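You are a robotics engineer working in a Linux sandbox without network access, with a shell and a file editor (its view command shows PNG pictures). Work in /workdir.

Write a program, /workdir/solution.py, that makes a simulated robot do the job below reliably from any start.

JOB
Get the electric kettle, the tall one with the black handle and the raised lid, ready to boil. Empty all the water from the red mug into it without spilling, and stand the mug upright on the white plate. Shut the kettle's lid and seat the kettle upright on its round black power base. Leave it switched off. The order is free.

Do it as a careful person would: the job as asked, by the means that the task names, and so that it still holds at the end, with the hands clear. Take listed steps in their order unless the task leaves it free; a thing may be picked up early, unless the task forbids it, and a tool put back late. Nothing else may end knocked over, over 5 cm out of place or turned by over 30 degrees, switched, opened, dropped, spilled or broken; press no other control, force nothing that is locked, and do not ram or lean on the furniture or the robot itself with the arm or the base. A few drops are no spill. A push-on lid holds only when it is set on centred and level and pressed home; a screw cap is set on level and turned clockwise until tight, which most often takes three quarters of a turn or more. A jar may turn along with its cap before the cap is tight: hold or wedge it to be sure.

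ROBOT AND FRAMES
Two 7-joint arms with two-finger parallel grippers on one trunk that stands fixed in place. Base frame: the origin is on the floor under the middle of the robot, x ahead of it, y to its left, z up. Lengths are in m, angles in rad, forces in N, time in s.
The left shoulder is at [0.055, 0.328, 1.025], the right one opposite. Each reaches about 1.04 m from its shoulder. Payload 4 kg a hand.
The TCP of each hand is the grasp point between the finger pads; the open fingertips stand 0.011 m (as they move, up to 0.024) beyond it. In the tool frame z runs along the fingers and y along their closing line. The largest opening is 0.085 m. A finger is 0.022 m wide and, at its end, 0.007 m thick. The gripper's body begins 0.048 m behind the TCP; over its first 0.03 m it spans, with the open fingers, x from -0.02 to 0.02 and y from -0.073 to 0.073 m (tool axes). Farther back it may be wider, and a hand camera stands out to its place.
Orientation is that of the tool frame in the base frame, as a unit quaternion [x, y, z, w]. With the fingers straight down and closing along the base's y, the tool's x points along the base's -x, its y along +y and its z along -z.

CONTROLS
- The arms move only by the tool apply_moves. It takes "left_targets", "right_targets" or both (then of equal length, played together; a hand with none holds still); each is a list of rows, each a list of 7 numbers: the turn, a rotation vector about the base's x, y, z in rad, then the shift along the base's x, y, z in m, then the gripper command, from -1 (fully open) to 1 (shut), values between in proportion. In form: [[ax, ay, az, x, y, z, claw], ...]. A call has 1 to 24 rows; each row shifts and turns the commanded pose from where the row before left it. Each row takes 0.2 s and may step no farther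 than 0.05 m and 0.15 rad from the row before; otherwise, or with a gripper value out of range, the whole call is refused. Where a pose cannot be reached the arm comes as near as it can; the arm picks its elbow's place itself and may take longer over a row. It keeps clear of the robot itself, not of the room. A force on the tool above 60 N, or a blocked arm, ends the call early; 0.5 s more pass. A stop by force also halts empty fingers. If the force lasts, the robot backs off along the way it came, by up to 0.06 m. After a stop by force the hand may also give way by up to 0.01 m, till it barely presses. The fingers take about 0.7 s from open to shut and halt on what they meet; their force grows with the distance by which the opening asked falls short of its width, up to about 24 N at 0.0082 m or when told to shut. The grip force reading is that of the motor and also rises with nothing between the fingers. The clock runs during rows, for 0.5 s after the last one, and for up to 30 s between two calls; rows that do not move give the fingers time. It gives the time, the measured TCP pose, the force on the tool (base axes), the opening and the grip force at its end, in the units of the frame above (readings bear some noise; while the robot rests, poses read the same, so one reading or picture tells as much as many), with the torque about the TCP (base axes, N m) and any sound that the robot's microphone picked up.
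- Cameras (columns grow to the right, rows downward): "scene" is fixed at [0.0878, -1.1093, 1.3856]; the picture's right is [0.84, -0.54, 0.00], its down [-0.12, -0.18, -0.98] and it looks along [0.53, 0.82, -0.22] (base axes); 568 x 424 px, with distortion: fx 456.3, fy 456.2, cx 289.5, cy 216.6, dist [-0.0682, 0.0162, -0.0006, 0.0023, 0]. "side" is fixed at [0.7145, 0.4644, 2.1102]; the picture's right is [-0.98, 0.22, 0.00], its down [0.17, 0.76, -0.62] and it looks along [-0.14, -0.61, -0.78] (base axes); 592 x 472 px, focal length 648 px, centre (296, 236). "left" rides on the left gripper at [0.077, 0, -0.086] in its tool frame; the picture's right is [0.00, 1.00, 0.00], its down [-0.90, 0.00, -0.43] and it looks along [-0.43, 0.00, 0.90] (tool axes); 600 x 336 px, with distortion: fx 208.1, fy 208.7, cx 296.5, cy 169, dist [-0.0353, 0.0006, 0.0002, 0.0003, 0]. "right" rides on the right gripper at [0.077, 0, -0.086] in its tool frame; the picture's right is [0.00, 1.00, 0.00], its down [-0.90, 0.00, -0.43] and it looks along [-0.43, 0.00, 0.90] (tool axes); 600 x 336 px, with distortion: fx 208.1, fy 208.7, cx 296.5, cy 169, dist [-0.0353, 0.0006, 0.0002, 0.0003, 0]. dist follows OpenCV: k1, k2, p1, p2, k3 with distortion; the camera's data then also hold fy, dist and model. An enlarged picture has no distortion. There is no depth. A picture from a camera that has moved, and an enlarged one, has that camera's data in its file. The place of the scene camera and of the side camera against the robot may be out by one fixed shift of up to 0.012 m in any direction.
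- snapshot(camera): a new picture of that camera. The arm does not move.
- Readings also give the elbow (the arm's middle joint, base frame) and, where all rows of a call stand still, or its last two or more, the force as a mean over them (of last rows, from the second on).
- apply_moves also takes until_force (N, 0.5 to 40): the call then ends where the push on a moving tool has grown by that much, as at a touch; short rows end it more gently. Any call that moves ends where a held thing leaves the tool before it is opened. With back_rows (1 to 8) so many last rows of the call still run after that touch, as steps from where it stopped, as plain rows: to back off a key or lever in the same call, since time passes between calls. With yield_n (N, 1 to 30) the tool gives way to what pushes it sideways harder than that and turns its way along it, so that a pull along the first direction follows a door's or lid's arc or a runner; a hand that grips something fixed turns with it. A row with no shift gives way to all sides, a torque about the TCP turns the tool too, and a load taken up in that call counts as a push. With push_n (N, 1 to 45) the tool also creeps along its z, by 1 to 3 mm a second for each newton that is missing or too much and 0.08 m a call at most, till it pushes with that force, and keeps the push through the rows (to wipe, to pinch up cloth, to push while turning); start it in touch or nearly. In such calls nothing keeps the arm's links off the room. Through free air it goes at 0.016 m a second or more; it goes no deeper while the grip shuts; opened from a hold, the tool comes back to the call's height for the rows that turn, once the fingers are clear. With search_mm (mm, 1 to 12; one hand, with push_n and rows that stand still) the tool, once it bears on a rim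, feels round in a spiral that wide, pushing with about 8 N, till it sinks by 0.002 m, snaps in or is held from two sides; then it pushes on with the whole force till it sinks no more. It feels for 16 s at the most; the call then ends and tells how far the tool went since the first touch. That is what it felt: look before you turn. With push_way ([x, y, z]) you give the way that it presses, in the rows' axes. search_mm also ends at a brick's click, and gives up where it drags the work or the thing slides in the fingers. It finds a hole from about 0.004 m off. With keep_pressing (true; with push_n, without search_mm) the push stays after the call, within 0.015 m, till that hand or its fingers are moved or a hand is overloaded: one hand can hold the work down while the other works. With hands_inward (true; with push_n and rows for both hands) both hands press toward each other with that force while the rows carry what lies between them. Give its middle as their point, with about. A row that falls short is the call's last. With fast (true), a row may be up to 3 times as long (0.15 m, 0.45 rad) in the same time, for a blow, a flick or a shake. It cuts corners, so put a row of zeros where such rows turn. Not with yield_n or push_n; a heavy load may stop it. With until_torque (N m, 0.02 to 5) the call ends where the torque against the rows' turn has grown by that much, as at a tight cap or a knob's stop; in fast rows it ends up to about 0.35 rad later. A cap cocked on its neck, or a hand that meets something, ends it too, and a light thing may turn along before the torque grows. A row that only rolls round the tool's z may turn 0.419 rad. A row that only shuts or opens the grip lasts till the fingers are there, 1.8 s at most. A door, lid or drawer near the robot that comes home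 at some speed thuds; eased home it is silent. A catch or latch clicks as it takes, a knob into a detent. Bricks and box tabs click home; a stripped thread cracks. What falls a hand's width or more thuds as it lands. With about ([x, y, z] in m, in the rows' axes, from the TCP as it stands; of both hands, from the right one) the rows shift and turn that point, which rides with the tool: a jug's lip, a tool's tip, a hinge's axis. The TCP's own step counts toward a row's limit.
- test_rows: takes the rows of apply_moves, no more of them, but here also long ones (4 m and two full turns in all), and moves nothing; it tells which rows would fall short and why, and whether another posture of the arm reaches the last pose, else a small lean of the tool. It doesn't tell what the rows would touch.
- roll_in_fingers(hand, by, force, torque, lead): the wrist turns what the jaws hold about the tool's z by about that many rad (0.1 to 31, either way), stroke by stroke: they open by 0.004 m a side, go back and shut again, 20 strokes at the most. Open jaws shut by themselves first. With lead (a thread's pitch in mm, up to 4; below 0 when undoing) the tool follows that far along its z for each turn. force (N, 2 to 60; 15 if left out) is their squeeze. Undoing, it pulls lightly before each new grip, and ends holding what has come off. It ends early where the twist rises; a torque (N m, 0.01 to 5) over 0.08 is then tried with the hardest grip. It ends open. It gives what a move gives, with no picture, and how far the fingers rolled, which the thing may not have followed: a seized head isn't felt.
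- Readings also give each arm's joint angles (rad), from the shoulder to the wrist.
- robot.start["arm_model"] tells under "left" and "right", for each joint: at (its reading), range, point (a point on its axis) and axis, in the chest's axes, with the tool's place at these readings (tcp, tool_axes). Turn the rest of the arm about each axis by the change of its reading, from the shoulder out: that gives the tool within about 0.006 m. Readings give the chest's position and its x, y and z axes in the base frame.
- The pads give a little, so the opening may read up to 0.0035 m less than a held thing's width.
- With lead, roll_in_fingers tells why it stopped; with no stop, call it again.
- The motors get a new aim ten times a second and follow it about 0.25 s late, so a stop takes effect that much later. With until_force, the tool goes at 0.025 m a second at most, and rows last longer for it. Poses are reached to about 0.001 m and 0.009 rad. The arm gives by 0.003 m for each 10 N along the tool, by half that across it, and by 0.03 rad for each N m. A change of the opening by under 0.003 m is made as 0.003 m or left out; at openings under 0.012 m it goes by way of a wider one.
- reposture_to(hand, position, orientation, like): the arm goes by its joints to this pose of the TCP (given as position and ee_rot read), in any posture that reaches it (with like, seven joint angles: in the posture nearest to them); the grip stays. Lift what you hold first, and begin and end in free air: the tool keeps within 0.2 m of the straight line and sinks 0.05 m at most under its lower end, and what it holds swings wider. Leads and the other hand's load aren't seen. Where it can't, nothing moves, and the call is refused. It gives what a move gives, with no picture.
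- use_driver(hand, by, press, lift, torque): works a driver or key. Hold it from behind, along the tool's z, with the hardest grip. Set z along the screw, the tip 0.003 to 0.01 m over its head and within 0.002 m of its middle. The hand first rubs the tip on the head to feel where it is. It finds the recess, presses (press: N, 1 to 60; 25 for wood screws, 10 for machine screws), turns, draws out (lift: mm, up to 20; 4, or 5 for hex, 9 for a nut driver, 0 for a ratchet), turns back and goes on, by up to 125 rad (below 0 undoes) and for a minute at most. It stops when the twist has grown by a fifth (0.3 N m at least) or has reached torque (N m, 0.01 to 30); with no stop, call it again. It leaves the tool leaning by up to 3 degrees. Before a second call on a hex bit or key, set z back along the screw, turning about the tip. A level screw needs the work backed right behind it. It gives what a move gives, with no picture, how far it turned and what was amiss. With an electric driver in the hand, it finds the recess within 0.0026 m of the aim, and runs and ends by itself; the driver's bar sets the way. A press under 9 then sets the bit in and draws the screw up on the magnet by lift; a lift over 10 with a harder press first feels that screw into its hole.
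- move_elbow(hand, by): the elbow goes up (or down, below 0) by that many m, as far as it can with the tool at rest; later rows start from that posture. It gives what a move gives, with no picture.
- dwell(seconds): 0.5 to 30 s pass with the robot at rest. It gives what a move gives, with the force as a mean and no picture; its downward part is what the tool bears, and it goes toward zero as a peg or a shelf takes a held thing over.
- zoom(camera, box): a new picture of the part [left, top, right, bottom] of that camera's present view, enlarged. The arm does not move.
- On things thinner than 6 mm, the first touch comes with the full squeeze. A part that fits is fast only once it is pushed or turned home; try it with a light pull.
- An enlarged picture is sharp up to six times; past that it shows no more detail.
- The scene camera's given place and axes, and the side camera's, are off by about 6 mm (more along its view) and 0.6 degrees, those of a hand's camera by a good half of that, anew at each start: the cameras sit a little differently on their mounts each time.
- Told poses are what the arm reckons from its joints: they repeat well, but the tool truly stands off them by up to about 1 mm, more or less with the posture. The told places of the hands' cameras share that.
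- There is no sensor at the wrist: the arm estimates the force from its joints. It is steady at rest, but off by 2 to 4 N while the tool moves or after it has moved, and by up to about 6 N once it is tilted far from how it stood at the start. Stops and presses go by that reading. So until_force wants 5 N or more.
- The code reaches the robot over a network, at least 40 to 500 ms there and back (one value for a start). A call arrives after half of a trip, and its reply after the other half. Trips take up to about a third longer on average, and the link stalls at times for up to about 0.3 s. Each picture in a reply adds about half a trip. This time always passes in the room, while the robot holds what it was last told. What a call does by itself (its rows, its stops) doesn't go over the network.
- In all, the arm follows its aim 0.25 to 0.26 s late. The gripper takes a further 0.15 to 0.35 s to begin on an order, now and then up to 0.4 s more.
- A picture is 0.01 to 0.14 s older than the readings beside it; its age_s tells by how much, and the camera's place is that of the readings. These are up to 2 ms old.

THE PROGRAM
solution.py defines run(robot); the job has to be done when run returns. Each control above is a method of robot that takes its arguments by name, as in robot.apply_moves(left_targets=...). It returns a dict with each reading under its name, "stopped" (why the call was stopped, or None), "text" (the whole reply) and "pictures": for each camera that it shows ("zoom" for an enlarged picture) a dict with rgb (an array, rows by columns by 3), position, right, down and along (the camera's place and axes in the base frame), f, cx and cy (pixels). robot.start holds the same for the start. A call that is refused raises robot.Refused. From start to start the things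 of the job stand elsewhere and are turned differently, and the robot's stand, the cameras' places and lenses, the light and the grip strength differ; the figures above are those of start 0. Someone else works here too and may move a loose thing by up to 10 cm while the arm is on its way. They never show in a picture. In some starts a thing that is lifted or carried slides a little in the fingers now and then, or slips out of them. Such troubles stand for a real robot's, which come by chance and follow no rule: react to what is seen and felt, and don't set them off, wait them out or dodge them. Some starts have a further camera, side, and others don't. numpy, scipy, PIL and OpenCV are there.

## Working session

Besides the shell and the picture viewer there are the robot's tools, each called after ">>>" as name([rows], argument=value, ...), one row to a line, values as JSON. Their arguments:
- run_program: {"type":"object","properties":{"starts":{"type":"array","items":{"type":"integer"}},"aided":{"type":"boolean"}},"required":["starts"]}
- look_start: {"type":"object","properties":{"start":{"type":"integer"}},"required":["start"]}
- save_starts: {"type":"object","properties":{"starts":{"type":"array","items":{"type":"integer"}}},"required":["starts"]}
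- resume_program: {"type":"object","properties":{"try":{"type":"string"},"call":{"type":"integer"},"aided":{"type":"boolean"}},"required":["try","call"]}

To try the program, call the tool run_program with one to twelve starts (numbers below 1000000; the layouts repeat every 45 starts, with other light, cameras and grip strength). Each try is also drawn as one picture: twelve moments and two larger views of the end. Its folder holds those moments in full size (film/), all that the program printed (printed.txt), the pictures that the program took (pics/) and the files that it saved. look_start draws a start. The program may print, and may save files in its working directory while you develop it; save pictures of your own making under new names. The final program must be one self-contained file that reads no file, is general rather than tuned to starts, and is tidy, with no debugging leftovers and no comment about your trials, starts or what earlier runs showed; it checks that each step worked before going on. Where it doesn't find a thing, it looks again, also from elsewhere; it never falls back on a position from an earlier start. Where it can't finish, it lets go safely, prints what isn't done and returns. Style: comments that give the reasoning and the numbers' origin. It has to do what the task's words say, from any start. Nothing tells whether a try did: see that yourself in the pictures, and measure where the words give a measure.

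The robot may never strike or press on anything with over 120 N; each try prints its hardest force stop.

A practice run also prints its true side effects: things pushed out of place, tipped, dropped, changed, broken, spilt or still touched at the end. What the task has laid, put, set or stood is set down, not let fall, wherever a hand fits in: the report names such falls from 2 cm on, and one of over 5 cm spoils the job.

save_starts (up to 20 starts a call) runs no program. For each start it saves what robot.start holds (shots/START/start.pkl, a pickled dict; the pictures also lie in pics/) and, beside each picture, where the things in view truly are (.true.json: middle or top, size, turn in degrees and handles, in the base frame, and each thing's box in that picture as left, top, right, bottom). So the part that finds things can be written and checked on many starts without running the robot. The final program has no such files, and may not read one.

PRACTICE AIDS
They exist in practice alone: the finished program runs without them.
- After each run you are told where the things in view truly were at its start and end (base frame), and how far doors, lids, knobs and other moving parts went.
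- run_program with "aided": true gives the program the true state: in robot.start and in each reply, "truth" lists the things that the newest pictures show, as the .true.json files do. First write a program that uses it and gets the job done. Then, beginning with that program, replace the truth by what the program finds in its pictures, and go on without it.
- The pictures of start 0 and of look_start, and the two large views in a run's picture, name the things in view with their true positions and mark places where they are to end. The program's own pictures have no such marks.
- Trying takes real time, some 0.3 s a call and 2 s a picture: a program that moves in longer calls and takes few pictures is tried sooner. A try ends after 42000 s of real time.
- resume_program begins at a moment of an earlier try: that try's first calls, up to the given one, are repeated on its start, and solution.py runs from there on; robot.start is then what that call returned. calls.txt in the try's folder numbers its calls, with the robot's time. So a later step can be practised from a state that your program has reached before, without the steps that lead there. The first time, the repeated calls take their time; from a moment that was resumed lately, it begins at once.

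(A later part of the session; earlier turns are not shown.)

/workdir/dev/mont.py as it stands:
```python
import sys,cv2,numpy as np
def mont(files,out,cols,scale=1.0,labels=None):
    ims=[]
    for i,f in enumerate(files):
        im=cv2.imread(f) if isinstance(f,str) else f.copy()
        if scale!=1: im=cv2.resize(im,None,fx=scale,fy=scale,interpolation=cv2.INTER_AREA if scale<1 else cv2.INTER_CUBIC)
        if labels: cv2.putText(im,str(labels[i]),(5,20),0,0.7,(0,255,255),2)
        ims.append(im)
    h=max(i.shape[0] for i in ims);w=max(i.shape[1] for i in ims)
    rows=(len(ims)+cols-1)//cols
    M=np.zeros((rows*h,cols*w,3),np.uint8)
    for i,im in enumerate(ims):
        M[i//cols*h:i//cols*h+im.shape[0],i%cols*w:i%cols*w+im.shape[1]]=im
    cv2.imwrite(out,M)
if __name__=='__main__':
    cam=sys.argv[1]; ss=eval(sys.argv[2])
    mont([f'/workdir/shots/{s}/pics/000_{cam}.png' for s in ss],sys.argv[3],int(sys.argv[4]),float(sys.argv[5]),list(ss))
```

View /workdir/v/a.png

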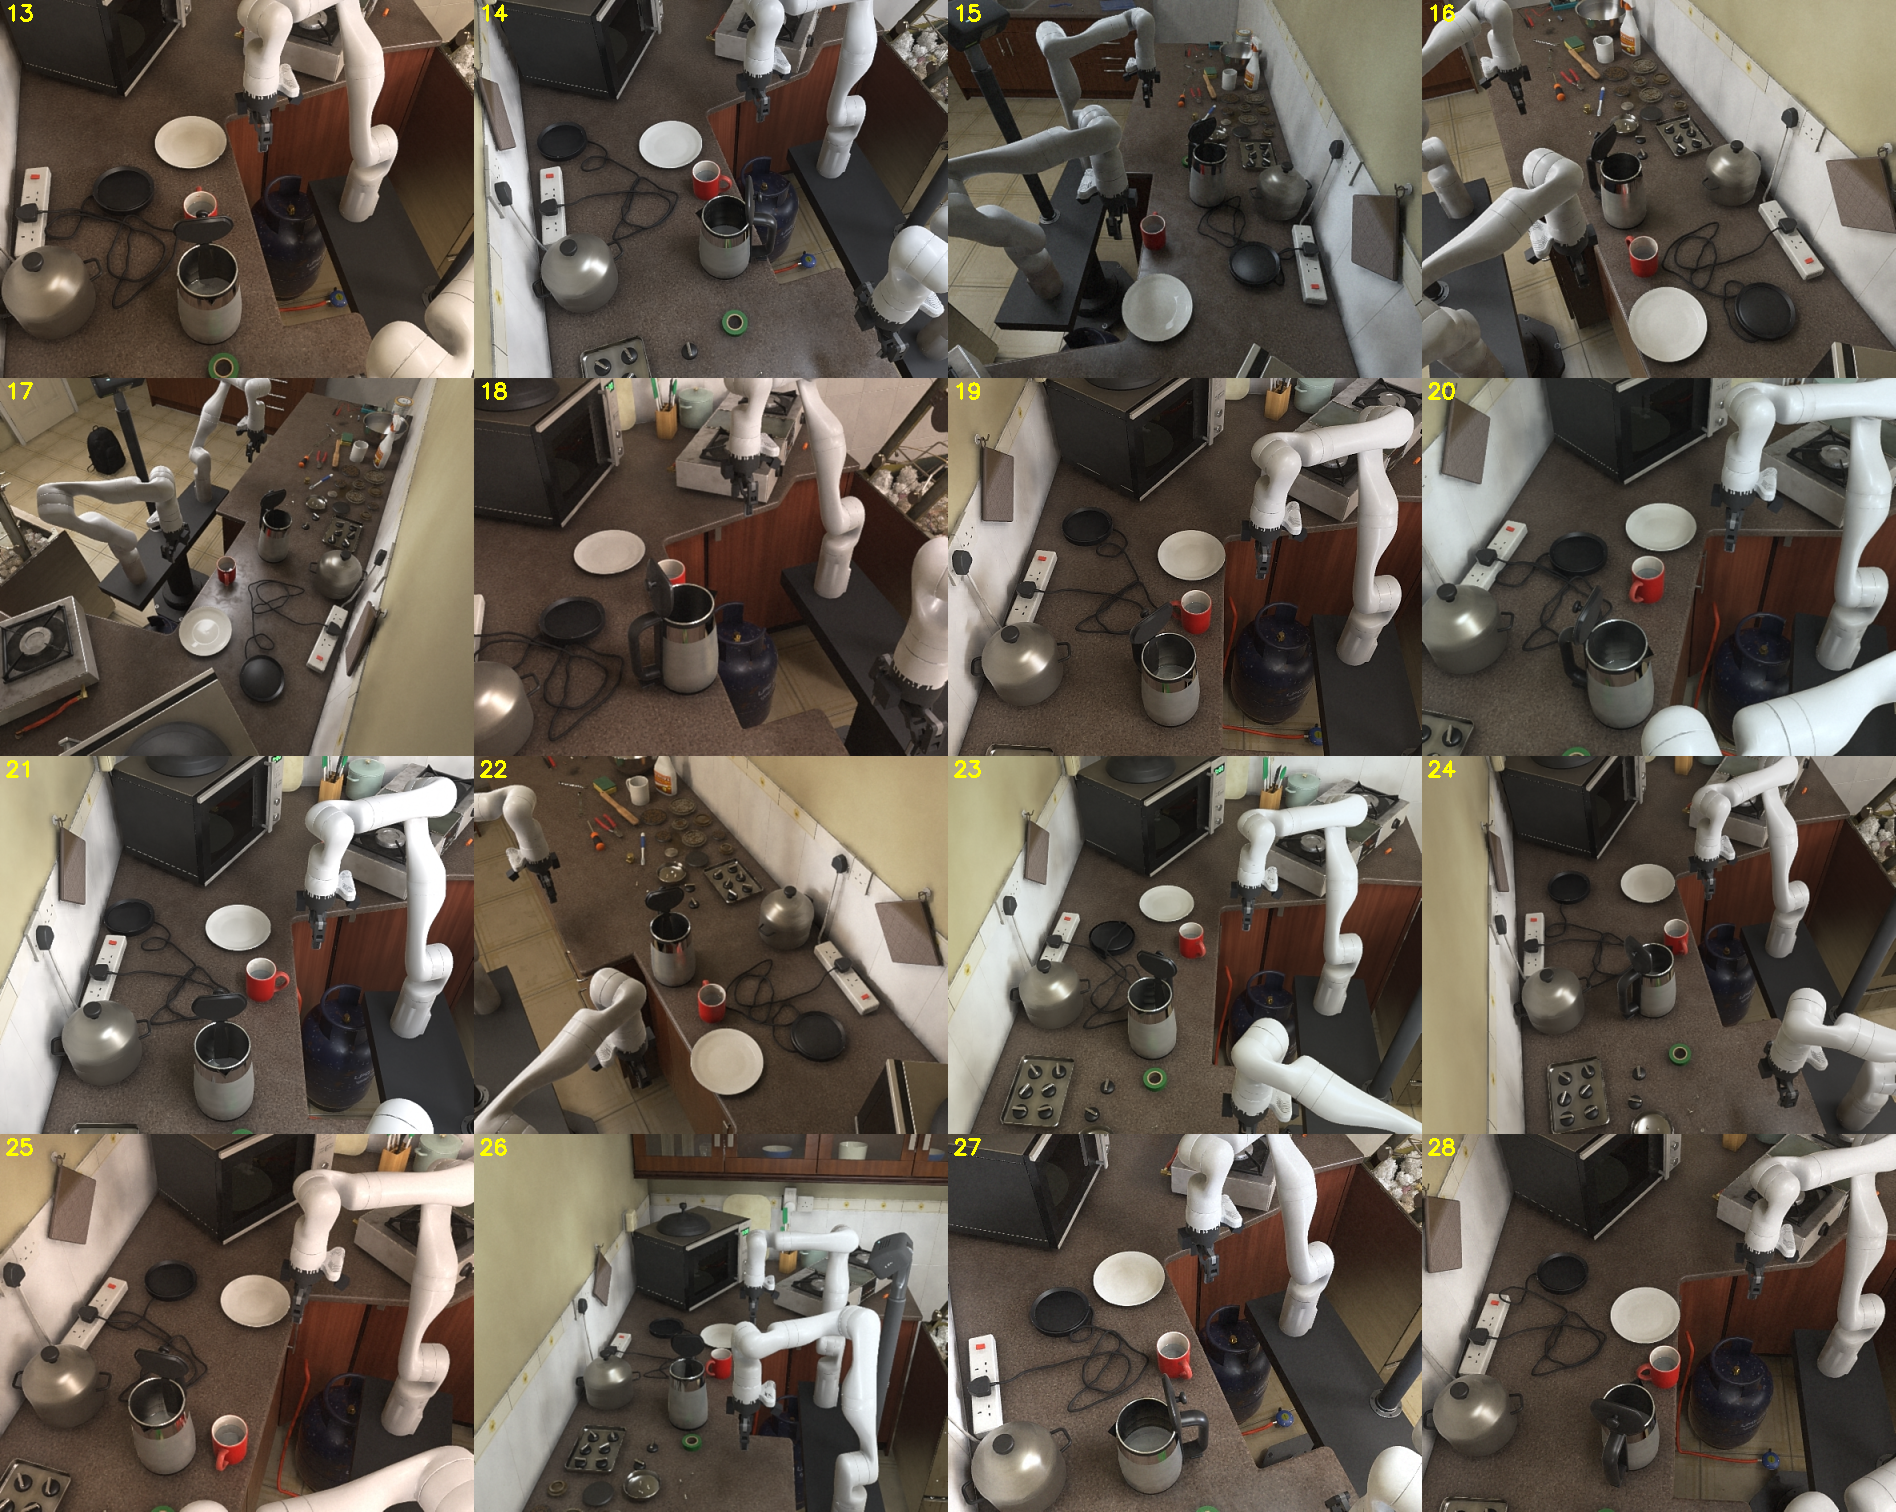

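View /workdir/v/b.png

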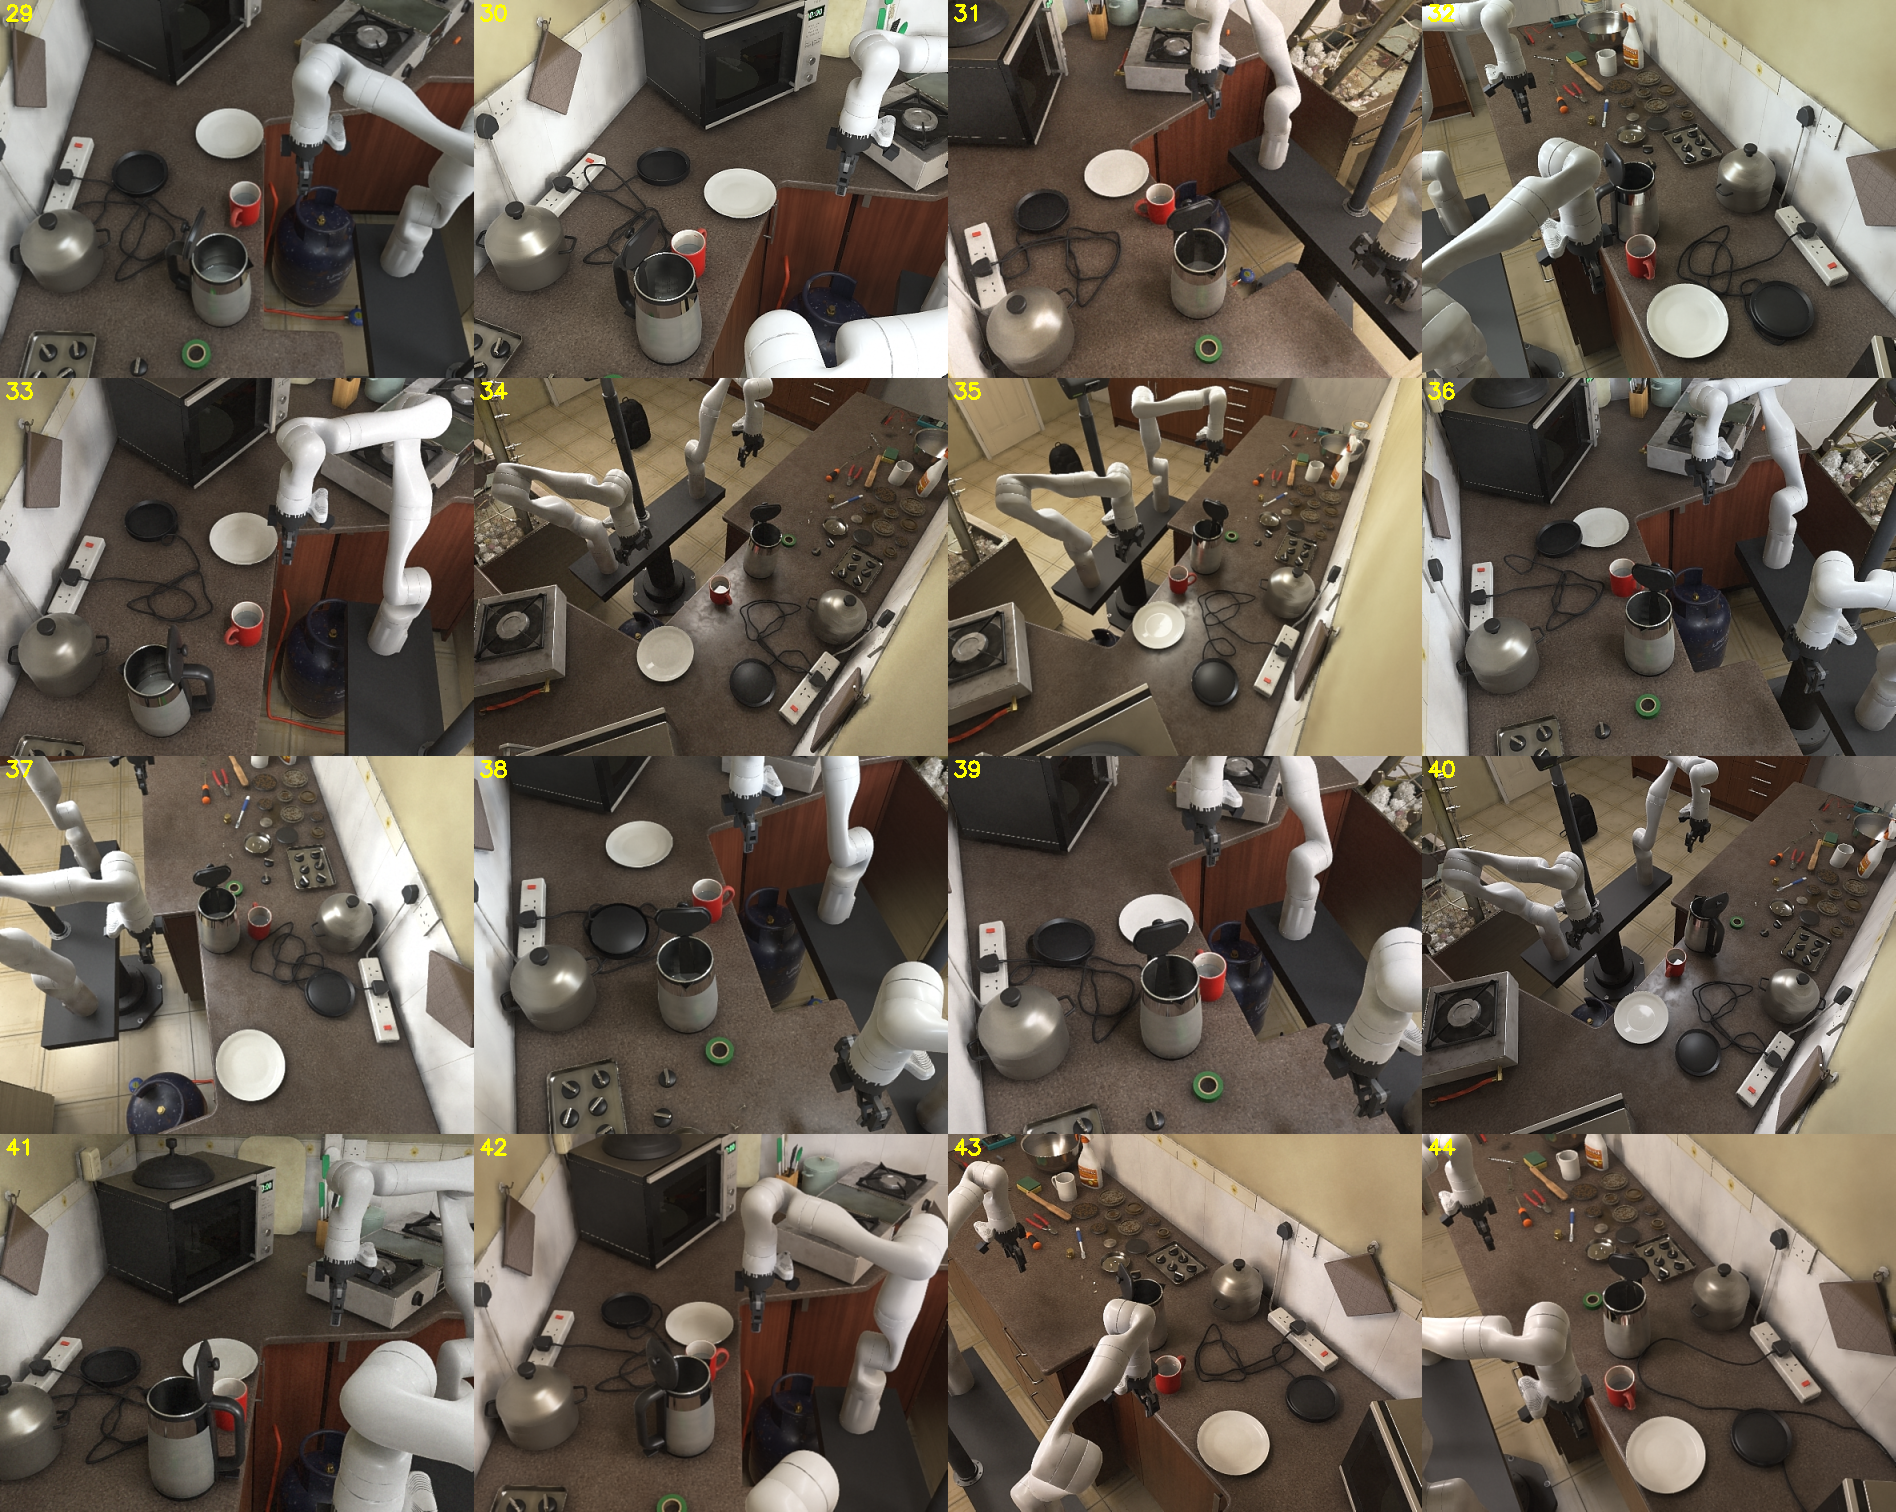

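```bash
cd /workdir; cat > solution.py <<'E'
import numpy as np, pickle, time
def run(robot):
    s=robot.start
    print(s.keys())
    T={t['name']:t for t in s['truth']} if isinstance(s['truth'],list) else s['truth']
    print(type(s['truth']), str(s['truth'])[:600])
    def proj(p,X):
        d=np.array(X)-p['position']; z=d@p['along']
        return np.array([p['cx']+p['f']*(d@p['right'])/z,p['cy']+p['f']*(d@p['down'])/z]),p['f']/z
    for cam in ['scene','side']:
        for n,r,dz in [('electric kettle',0.19,0.05),('mug',0.08,0),('kettle base',0.11,0),('side plate',0.13,0)]:
            c,k=proj(s['pictures'][cam],np.array(T[n]['centre'])+[0,0,dz])
            b=[int(c[0]-r*k),int(c[1]-r*k),int(c[0]+r*k),int(c[1]+r*k)]
            try:
                z=robot.zoom(camera=cam,box=b)
                p=z['pictures']['zoom']; print(cam,n,b,{a:(v if a!='rgb' else v.shape) for a,v in p.items()}, z.keys())
            except robot.Refused as e: print('ref',e)
    print(z['text'])
    r=robot.apply_moves(right_targets=[[0,0,0,0.01,0,0.02,-1]]*10)
    print(r['text']); print(r['pictures'].keys(), r.keys())
    r=robot.test_rows(right_targets=[[0,0,0,0.3,0.3,0.0,-1]])
    print(r)
    r=robot.dwell(seconds=0.5); print(r['text'])
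E
```

```text
(no output)
```

>>> run_program(starts=[3], aided=true)

```text
start 3: the program ran to its end; ended at 6 s after 11 calls; force stops 0; side effects: none; picture: runs/004_start3/film.png
truly, at the start (base frame, m): mug middle [0.489, -0.213, 0.967], turned -20.0 degrees; electric kettle middle [0.609, 0.007, 1.031], turned 162.0 degrees; side plate middle [0.496, -0.469, 0.93], turned 98.0 degrees; kettle lid middle [0.591, 0.012, 1.195], turned to 81.9 degrees (shut 0.0, open 82.0); kettle base middle [0.759, -0.49, 0.931], turned -14.0 degrees; hob screw middle [0.536, 0.3, 0.923], turned -87.0 degrees; hob screw middle [0.54, 0.39, 0.928], turned -90.0 degrees; hob screw middle [0.562, 0.332, 0.923], turned 47.0 degrees; insulating tape middle [0.55, 0.17, 0.929], turned -90.0 degrees; hob screw middle [0.654, 0.37, 0.932], turned -90.0 degrees; screw dish middle [0.67, 0.37, 0.933], turned -90.0 degrees; tool drawer middle [0.465, 0.369, 0.774], slid to 0.0 (shut 0.0, open 0.42); kettle cord middle [0.682, -0.311, 0.927]; cooker knob middle [0.675, 0.2, 0.931], turned 178.0 degrees; cooker knob middle [0.7, 0.28, 0.931], turned -115.0 degrees; kettle switch middle [0.546, 0.027, 0.942], turned to -0.0 degrees (shut 0.0, open 14.0)
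truly, at the end (base frame, m): mug middle [0.489, -0.213, 0.967], turned -20.0 degrees; electric kettle middle [0.609, 0.007, 1.031], turned 162.0 degrees; side plate middle [0.496, -0.469, 0.93], turned 98.0 degrees; kettle lid middle [0.591, 0.012, 1.195], turned to 81.9 degrees (shut 0.0, open 82.0); kettle base middle [0.759, -0.49, 0.931], turned -14.0 degrees; hob screw middle [0.536, 0.3, 0.923], turned -87.0 degrees; hob screw middle [0.54, 0.39, 0.928], turned -90.0 degrees; hob screw middle [0.562, 0.332, 0.923], turned 47.0 degrees; insulating tape middle [0.55, 0.17, 0.929], turned -90.0 degrees; hob screw middle [0.654, 0.37, 0.932], turned -90.0 degrees; screw dish middle [0.67, 0.37, 0.933], turned -90.0 degrees; tool drawer middle [0.465, 0.369, 0.774], slid to 0.0 (shut 0.0, open 0.42); cooker knob middle [0.675, 0.2, 0.931], turned 178.0 degrees; cooker knob middle [0.7, 0.28, 0.931], turned -115.0 degrees; kettle switch middle [0.546, 0.027, 0.942], turned to -0.0 degrees (shut 0.0, open 14.0); kettle cord middle [0.682, -0.311, 0.927]
truly, parts that move: kettle lid turns from 0 (shut) to 82 (open) degrees: 81.9 at the start, 81.9 to 81.9 on the way, 81.9 at the end; tool drawer slides from 0 (shut) to 420 (open) mm: 0 at the start, 0 to 0 on the way, 0 at the end; kettle switch turns from 0 (shut) to 14 (open) degrees: -0 at the start, -0 to -0 on the way, -0 at the end
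me': 'hob screw', 'centre': [0.536, 0.3, 0.923], 'size': [0.01, 0.008, 0.016], 'yaw': -87.0, 'tilt': 100, 'foot_top_z': [0.916, 0.931]}, {'name': 'hob screw', 'centre': [0.54, 0.39, 0.928], 'size': [0.01, 0.008, 0.016], 'yaw': -90.0, 'tilt': 0, 'foot_top_z': [0.92, 0.936]}, {'name': 'hob screw', 'centre': [0.562, 0.332, 0.923], 'size': [0.01, 0.008, 0.016], 'yaw': 47.0, 'tilt': 100, 'foot_top_z': [0.916, 0.931]}, {'name': 'insulating tape', 'centre': [0.55, 0.17, 0.929], 'size': [0.062, 0.062, 0.019], 'yaw': -90.0, 'tilt': 0, 'foot_top_z': [0.92, 0.939]}, {'name': 'hob screw', 'centre': [0.654, 0.37, 0.932], 'size': [0.01, 0.008, 0.016], 'yaw': -90.0, 'tilt': 0, 'foot_top_z': [0.924, 0.94]}, {'name': 'screw dish', 'centre': [0.67, 0.37, 0.933], 'size': [0.11, 0.107, 0.026], 'yaw': -90.0, 'tilt': 0, 'foot_top_z': [0.92, 0.946]}, {'name': 'tool drawer', 'centre': [0.465, 0.369, 0.774], 'handles': [[0.224, 0.37, 0.816]], 'moves': 'slides', 'axis': [-1.0, 0.0, 0.0], 'now': 0.0, 'shut_open': [0.0, 0.42]}, {'name': 'cooker knob', 'centre': [0.675, 0.2, 0.931], 'size': [0.04, 0.04, 0.023], 'yaw': 178.0, 'tilt': 0, 'foot_top_z': [0.92, 0.943]}, {'name': 'cooker knob', 'centre': [0.7, 0.28, 0.931], 'size': [0.04, 0.04, 0.023], 'yaw': -115.0, 'tilt': 0, 'foot_top_z': [0.92, 0.943]}, {'name': 'kettle switch', 'centre': [0.546, 0.027, 0.942], 'handles': [[0.541, 0.029, 0.946]], 'moves': 'turns', 'axis': [-0.31, -0.95, 0.0], 'pivot': [0.583, 0.015, 0.942], 'now': -0.0, 'shut_open': [0.0, 14.0]}, {'name': 'kettle cord', 'centre': [0.682, -0.311, 0.927], 'corners': [[0.908, -0.288, 0.965], [0.649, -0.184, 0.923], [0.555, -0.257, 0.924], [0.716, -0.563, 0.923]], 'top_z': 0.965}], 'pictures': {}}
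time: 6.1
left_position: [0.3734, 0.3351, 1.129]
left_ee_rot: [-0.001, 1.0, 0.0, 0.0]
left_ft_force: [0.2, 0.1, 0.0]
left_mean force: [0.11, 0.11, 0.0]
left_wrist_torque: [0.01, 0.04, 0.0]
left_finger_gap: 0.0853
left_grasp_force: 0.1
left_joint angles: [-1.203, 0.482, -1.812, 1.569, 0.469, 1.682, 2.559]
left_elbow: [0.1159, 0.5111, 1.4012]
right_position: [0.4409, -0.3358, 1.2642]
right_ee_rot: [0.0, 1.0, 0.0, 0.0]
right_ft_force: [0.8, -0.3, 0.1]
right_mean force: [0.73, -0.28, -0.06]
right_wrist_torque: [-0.11, 0.09, -0.05]
right_finger_gap: 0.0853
right_grasp_force: 0.1
right_joint angles: [2.503, -0.312, 2.162, 0.895, 0.29, 2.051, 2.962]
right_elbow: [0.1688, -0.3921, 1.427]
chest position: [0.0, 0.0001, 1.0247]
chest axes: [[1.0, 0.0, 0.0], [0.0, 1.0, 0.0], [0.0, 0.0, 1.0]]
```

```bash
cd /workdir; ls -R runs/004_start3 | head -60; cut -c1-420 runs/004_start3/printed.txt | head -60; cat runs/004_start3/calls.txt | cut -c1-200
```

```text
runs/004_start3:
calls.txt
film
film.png
pics
printed.txt
solution.py

runs/004_start3/film:
00_0s.png
01_0s.png
02_0s.png
03_6s.png
04_6s.png
05_6s.png
06_6s.png
07_6s.png
08_6s.png
09_6s.png
10_6s.png
11_6s.png

runs/004_start3/pics:
000_left.json
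000_left.png
000_right.json
000_right.png
000_scene.json
000_scene.png
000_side.json
000_side.png
001_zoom.json
001_zoom.png
002_zoom.json
002_zoom.png
003_zoom.json
003_zoom.png
004_zoom.json
004_zoom.png
005_zoom.json
005_zoom.png
006_zoom.json
006_zoom.png
007_zoom.json
007_zoom.png
008_zoom.json
008_zoom.png
dict_keys(['stopped', 'text', 'time', 'left_position', 'left_ee_rot', 'left_ft_force', 'left_wrist_torque', 'left_finger_gap', 'left_grasp_force', 'left_joint angles', 'left_elbow', 'right_position', 'right_ee_rot', 'right_ft_force', 'right_wrist_torque', 'right_finger_gap', 'right_grasp_force', 'right_joint angles', 'right_elbow', 'chest position', 'chest axes', 'truth', 'pictures', 'arm_model'])
<class 'list'> [{'name': 'mug', 'centre': [0.489, -0.213, 0.967], 'size': [0.116, 0.078, 0.095], 'yaw': -20.0, 'tilt': 0, 'foot_top_z': [0.92, 1.015], 'handles': [[0.539, -0.232, 0.975]]}, {'name': 'electric kettle', 'centre': [0.609, 0.007, 1.031], 'size': [0.2, 0.133, 0.221], 'yaw': 162.0, 'tilt': 0, 'foot_top_z': [0.92, 1.141], 'handles': [[0.532, 0.032, 1.045]]}, {'name': 'side plate', 'centre': [0.496, -0.469, 0
scene electric kettle [189, 206, 342, 359] {'position': array([0.7821, 1.162 , 1.7398]), 'right': array([-0.9802,  0.1981,  0.    ]), 'down': array([ 0.0754,  0.3732, -0.9247]), 'along': array([-0.1831, -0.9064, -0.3807]), 'f': 1460.5, 'cx': 350.6, 'cy': 28.9, 'age_s': 0.074, 'rgb': (421, 568, 3)} dict_keys(['stopped', 'text', '2.73 times; it has an f, cx and cy of its own', 'truth', 'pictures'])
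scene mug [267, 249, 321, 303] {'position': array([0.7821, 1.162 , 1.7398]), 'right': array([-0.9802,  0.1981,  0.    ]), 'down': array([ 0.0754,  0.3732, -0.9247]), 'along': array([-0.1831, -0.9064, -0.3807]), 'f': 4157.6, 'cx': 249.0, 'cy': -251.9, 'age_s': 0.107, 'rgb': (421, 568, 3)} dict_keys(['stopped', 'text', '7.77 times; it has an f, cx and cy of its own', 'truth', 'pictures'])
scene kettle base [166, 222, 231, 287] {'position': array([0.7821, 1.162 , 1.7398]), 'right': array([-0.9802,  0.1981,  0.    ]), 'down': array([ 0.0754,  0.3732, -0.9247]), 'along': array([-0.1831, -0.9064, -0.3807]), 'f': 3441.3, 'cx': 872.3, 'cy': -35.0, 'age_s': 0.044, 'rgb': (421, 568, 3)} dict_keys(['stopped', 'text', '6.43 times; it has an f, cx and cy of its own', 'truth', 'pictures'])
scene side plate [239, 213, 314, 288] {'position': array([0.7821, 1.162 , 1.7398]), 'right': array([-0.9802,  0.1981,  0.    ]), 'down': array([ 0.0754,  0.3732, -0.9247]), 'along': array([-0.1831, -0.9064, -0.3807]), 'f': 2998.5, 'cx': 357.1, 'cy': 19.8, 'age_s': 0.088, 'rgb': (421, 568, 3)} dict_keys(['stopped', 'text', '5.61 times; it has an f, cx and cy of its own', 'truth', 'pictures'])
side electric kettle [90, 231, 324, 465] {'position': array([0.3885, 0.6724, 1.9004]), 'right': array([-0.9936, -0.113 ,  0.    ]), 'down': array([-0.073 ,  0.6421, -0.7631]), 'along': array([ 0.0862, -0.7582, -0.6463]), 'f': 1307.9, 'cx': 475.5, 'cy': 10.1, 'age_s': 0.046, 'rgb': (472, 592, 3)} dict_keys(['stopped', 'text', '2.02 times; it has an f, cx and cy of its own', 'truth', 'pictures'])
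side mug [255, 264, 336, 345] {'position': array([0.3885, 0.6724, 1.9004]), 'right': array([-0.9936, -0.113 ,  0.    ]), 'down': array([-0.073 ,  0.6421, -0.7631]), 'along': array([ 0.0862, -0.7582, -0.6463]), 'f': 3778.4, 'cx': 298.9, 'cy': -163.2, 'age_s': 0.09, 'rgb': (472, 592, 3)} dict_keys(['stopped', 'text', '5.83 times; it has an f, cx and cy of its own', 'truth', 'pictures'])
side kettle base [149, 175, 242, 268] {'position': array([0.3885, 0.6724, 1.9004]), 'right': array([-0.9936, -0.113 ,  0.    ]), 'down': array([-0.073 ,  0.6421, -0.7631]), 'along': array([ 0.0862, -0.7582, -0.6463]), 'f': 3290.8, 'cx': 806.1, 'cy': 309.6, 'age_s': 0.056, 'rgb': (472, 592, 3)} dict_keys(['stopped', 'text', '5.08 times; it has an f, cx and cy of its own', 'truth', 'pictures'])
side side plate [249, 179, 361, 292] {'position': array([0.3885, 0.6724, 1.9004]), 'right': array([-0.9936, -0.113 ,  0.    ]), 'down': array([-0.073 ,  0.6421, -0.7631]), 'along': array([ 0.0862, -0.7582, -0.6463]), 'f': 2708.4, 'cx': 258.4, 'cy': 238.1, 'age_s': 0.08, 'rgb': (472, 592, 3)} dict_keys(['stopped', 'text', '4.18 times; it has an f, cx and cy of its own', 'truth', 'pictures'])
4.18 times; it has an f, cx and cy of its own
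time: 4.8
left_position: [0.3734, 0.335, 1.1291]
left_ee_rot: [-0.001, 1.0, 0.001, 0.0]
left_ft_force: [0.1, 0.0, 0.0]
left_wrist_torque: [-0.01, 0.03, -0.01]
left_finger_gap: 0.0853
left_grasp_force: 0.0
left_joint angles: [-1.203, 0.48, -1.812, 1.569, 0.469, 1.682, 2.559]
left_elbow: [0.1159, 0.5111, 1.4012]
right_position: [0.441, -0.3358, 1.2639]
right_ee_rot: [0.0, 1.0, 0.001, -0.001]
right_ft_force: [0.8, -0.4, -0.3]
right_wrist_torque: [-0.02, 0.11, 0.0]
right_finger_gap: 0.0853
right_grasp_force: 0.2
right_joint angles: [2.505, -0.312, 2.166, 0.895, 0.288, 2.051, 2.964]
right_elbow: [0.1688, -0.3921, 1.427]
right hand out of reach, approached as far as the arm can: row 7 (row 7: joint 6 at its end (1 is at the shoulder); short by 0.006 m and 0.0 rad)
right joints allow a turn about the tool's z of: [6.109, 0.0]
chest position: [0.0, 0.0001, 1.0247]
chest axes: [[1.0, 0.0, 0.0], [0.0, 1.0, 0.0], [0.0, 0.0, 1.0]]
dict_keys([]) dict_keys(['stopped', 'text', 'time', 'left_position', 'left_ee_rot', 'left_ft_force', 'left_wrist_torque', 'left_finger_gap', 'left_grasp_force', 'left_joint angles', 'left_elbow', 'right_position', 'right_ee_rot', 'right_ft_force', 'right_wrist_torque', 'right_finger_gap', 'right_grasp_force', 'right_joint angles', 'right_elbow', 'right hand out of reach, approached as far as the arm can', "right join
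{'stopped': None, 'text': 'right hand would fall short: row 1 (row 1: joint 6, 7 at its end (1 is at the shoulder); short by 0.384 m and 0.017 rad; no clear posture reaches the last pose from here)', 'right hand would fall short': 'row 1 (row 1: joint 6, 7 at its end (1 is at the shoulder); short by 0.384 m and 0.017 rad; no clear posture reaches the last pose from here)', 'truth': [{'name': 'mug', 'centre': [0.489, 
time: 6.1
left_position: [0.3734, 0.3351, 1.129]
left_ee_rot: [-0.001, 1.0, 0.0, 0.0]
left_ft_force: [0.2, 0.1, 0.0]
left_mean force: [0.11, 0.11, 0.0]
left_wrist_torque: [0.01, 0.04, 0.0]
left_finger_gap: 0.0853
left_grasp_force: 0.1
left_joint angles: [-1.203, 0.482, -1.812, 1.569, 0.469, 1.682, 2.559]
left_elbow: [0.1159, 0.5111, 1.4012]
right_position: [0.4409, -0.3358, 1.2642]
right_ee_rot: [0.0, 1.0, 0.0, 0.0]
right_ft_force: [0.8, -0.3, 0.1]
right_mean force: [0.73, -0.28, -0.06]
right_wrist_torque: [-0.11, 0.09, -0.05]
right_finger_gap: 0.0853
right_grasp_force: 0.1
right_joint angles: [2.503, -0.312, 2.162, 0.895, 0.29, 2.051, 2.962]
right_elbow: [0.1688, -0.3921, 1.427]
chest position: [0.0, 0.0001, 1.0247]
chest axes: [[1.0, 0.0, 0.0], [0.0, 1.0, 0.0], [0.0, 0.0, 1.0]]
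1 0.1 s zoom
2 0.5 s zoom
3 0.7 s zoom
4 1.0 s zoom
5 1.3 s zoom
6 1.6 s zoom
7 1.9 s zoom
8 2.2 s zoom
9 4.8 s apply_moves
10 4.9 s test_rows
11 6.1 s dwell
```

```bash
cd /workdir; python3 -c "
import sys; sys.path.insert(0,'dev')
from mont import mont
mont([f'runs/004_start3/pics/00{i}_zoom.png' for i in [1,2,3,5,6,7]],'v/a.png',3)"; python3 - <<'E'
import pickle
for s in range(0,60,3):
    d=pickle.load(open(f'/workdir/shots/{s}/start.pkl','rb')); print(s,d['left_joint angles'],d['right_joint angles'])
E
```

```text
0 [-1.876, -0.304, -1.407, 1.567, -0.3, 1.621, -2.679] [1.408, -0.129, 1.295, 1.623, 0.124, 1.555, 3.023]
3 [-1.203, 0.482, -1.81, 1.569, 0.469, 1.682, 2.559] [1.826, -0.489, 1.22, 1.621, 0.461, 1.688, 2.552]
6 [-1.203, 0.482, -1.812, 1.569, 0.469, 1.682, 2.562] [1.826, -0.489, 1.22, 1.621, 0.461, 1.688, 2.552]
9 [-1.897, -0.354, -1.36, 1.569, -0.346, 1.642, -2.613] [1.82, -0.483, 1.223, 1.62, 0.456, 1.682, 2.56]
12 [-1.899, -0.354, -1.358, 1.567, -0.349, 1.644, -2.615] [1.819, -0.482, 1.225, 1.621, 0.456, 1.684, 2.559]
15 [-1.899, -0.354, -1.358, 1.569, -0.347, 1.646, -2.615] [1.82, -0.483, 1.223, 1.62, 0.456, 1.684, 2.56]
18 [-1.899, -0.354, -1.358, 1.567, -0.347, 1.646, -2.615] [1.82, -0.483, 1.225, 1.62, 0.456, 1.682, 2.56]
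21 [-1.203, 0.482, -1.812, 1.567, 0.471, 1.684, 2.56] [1.826, -0.489, 1.222, 1.62, 0.463, 1.686, 2.55]
24 [-1.203, 0.482, -1.81, 1.567, 0.471, 1.682, 2.56] [1.824, -0.485, 1.215, 1.621, 0.464, 1.688, 2.555]
27 [-1.899, -0.354, -1.36, 1.567, -0.347, 1.646, -2.615] [1.82, -0.485, 1.223, 1.623, 0.456, 1.682, 2.56]
30 [-1.899, -0.354, -1.358, 1.567, -0.347, 1.644, -2.615] [1.82, -0.483, 1.223, 1.62, 0.457, 1.684, 2.559]
33 [-1.204, 0.483, -1.81, 1.567, 0.469, 1.682, 2.56] [1.826, -0.489, 1.22, 1.621, 0.459, 1.688, 2.552]
36 [1.765, -0.419, 1.26, 1.618, 0.4, 1.651, 2.641] [-1.227, 0.442, -1.773, 1.567, 0.433, 1.662, 2.616]
39 [1.763, -0.419, 1.258, 1.621, 0.4, 1.649, 2.642] [-1.227, 0.442, -1.775, 1.569, 0.433, 1.662, 2.618]
42 [-1.115, 0.611, -1.922, 1.569, 0.583, 1.77, 2.395] [-1.89, -0.326, -1.384, 1.567, -0.323, 1.635, -2.644]
45 [-1.876, -0.304, -1.407, 1.567, -0.3, 1.621, -2.679] [1.408, -0.129, 1.295, 1.621, 0.124, 1.555, 3.023]
48 [-1.203, 0.482, -1.81, 1.567, 0.471, 1.684, 2.56] [1.826, -0.489, 1.22, 1.62, 0.461, 1.688, 2.553]
51 [-1.203, 0.482, -1.808, 1.567, 0.469, 1.681, 2.562] [1.826, -0.489, 1.22, 1.621, 0.461, 1.688, 2.552]
54 [-1.204, 0.482, -1.812, 1.566, 0.471, 1.682, 2.56] [1.826, -0.489, 1.22, 1.62, 0.461, 1.688, 2.552]
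57 [-1.901, -0.354, -1.36, 1.569, -0.346, 1.646, -2.615] [1.819, -0.483, 1.223, 1.621, 0.456, 1.682, 2.56]
```

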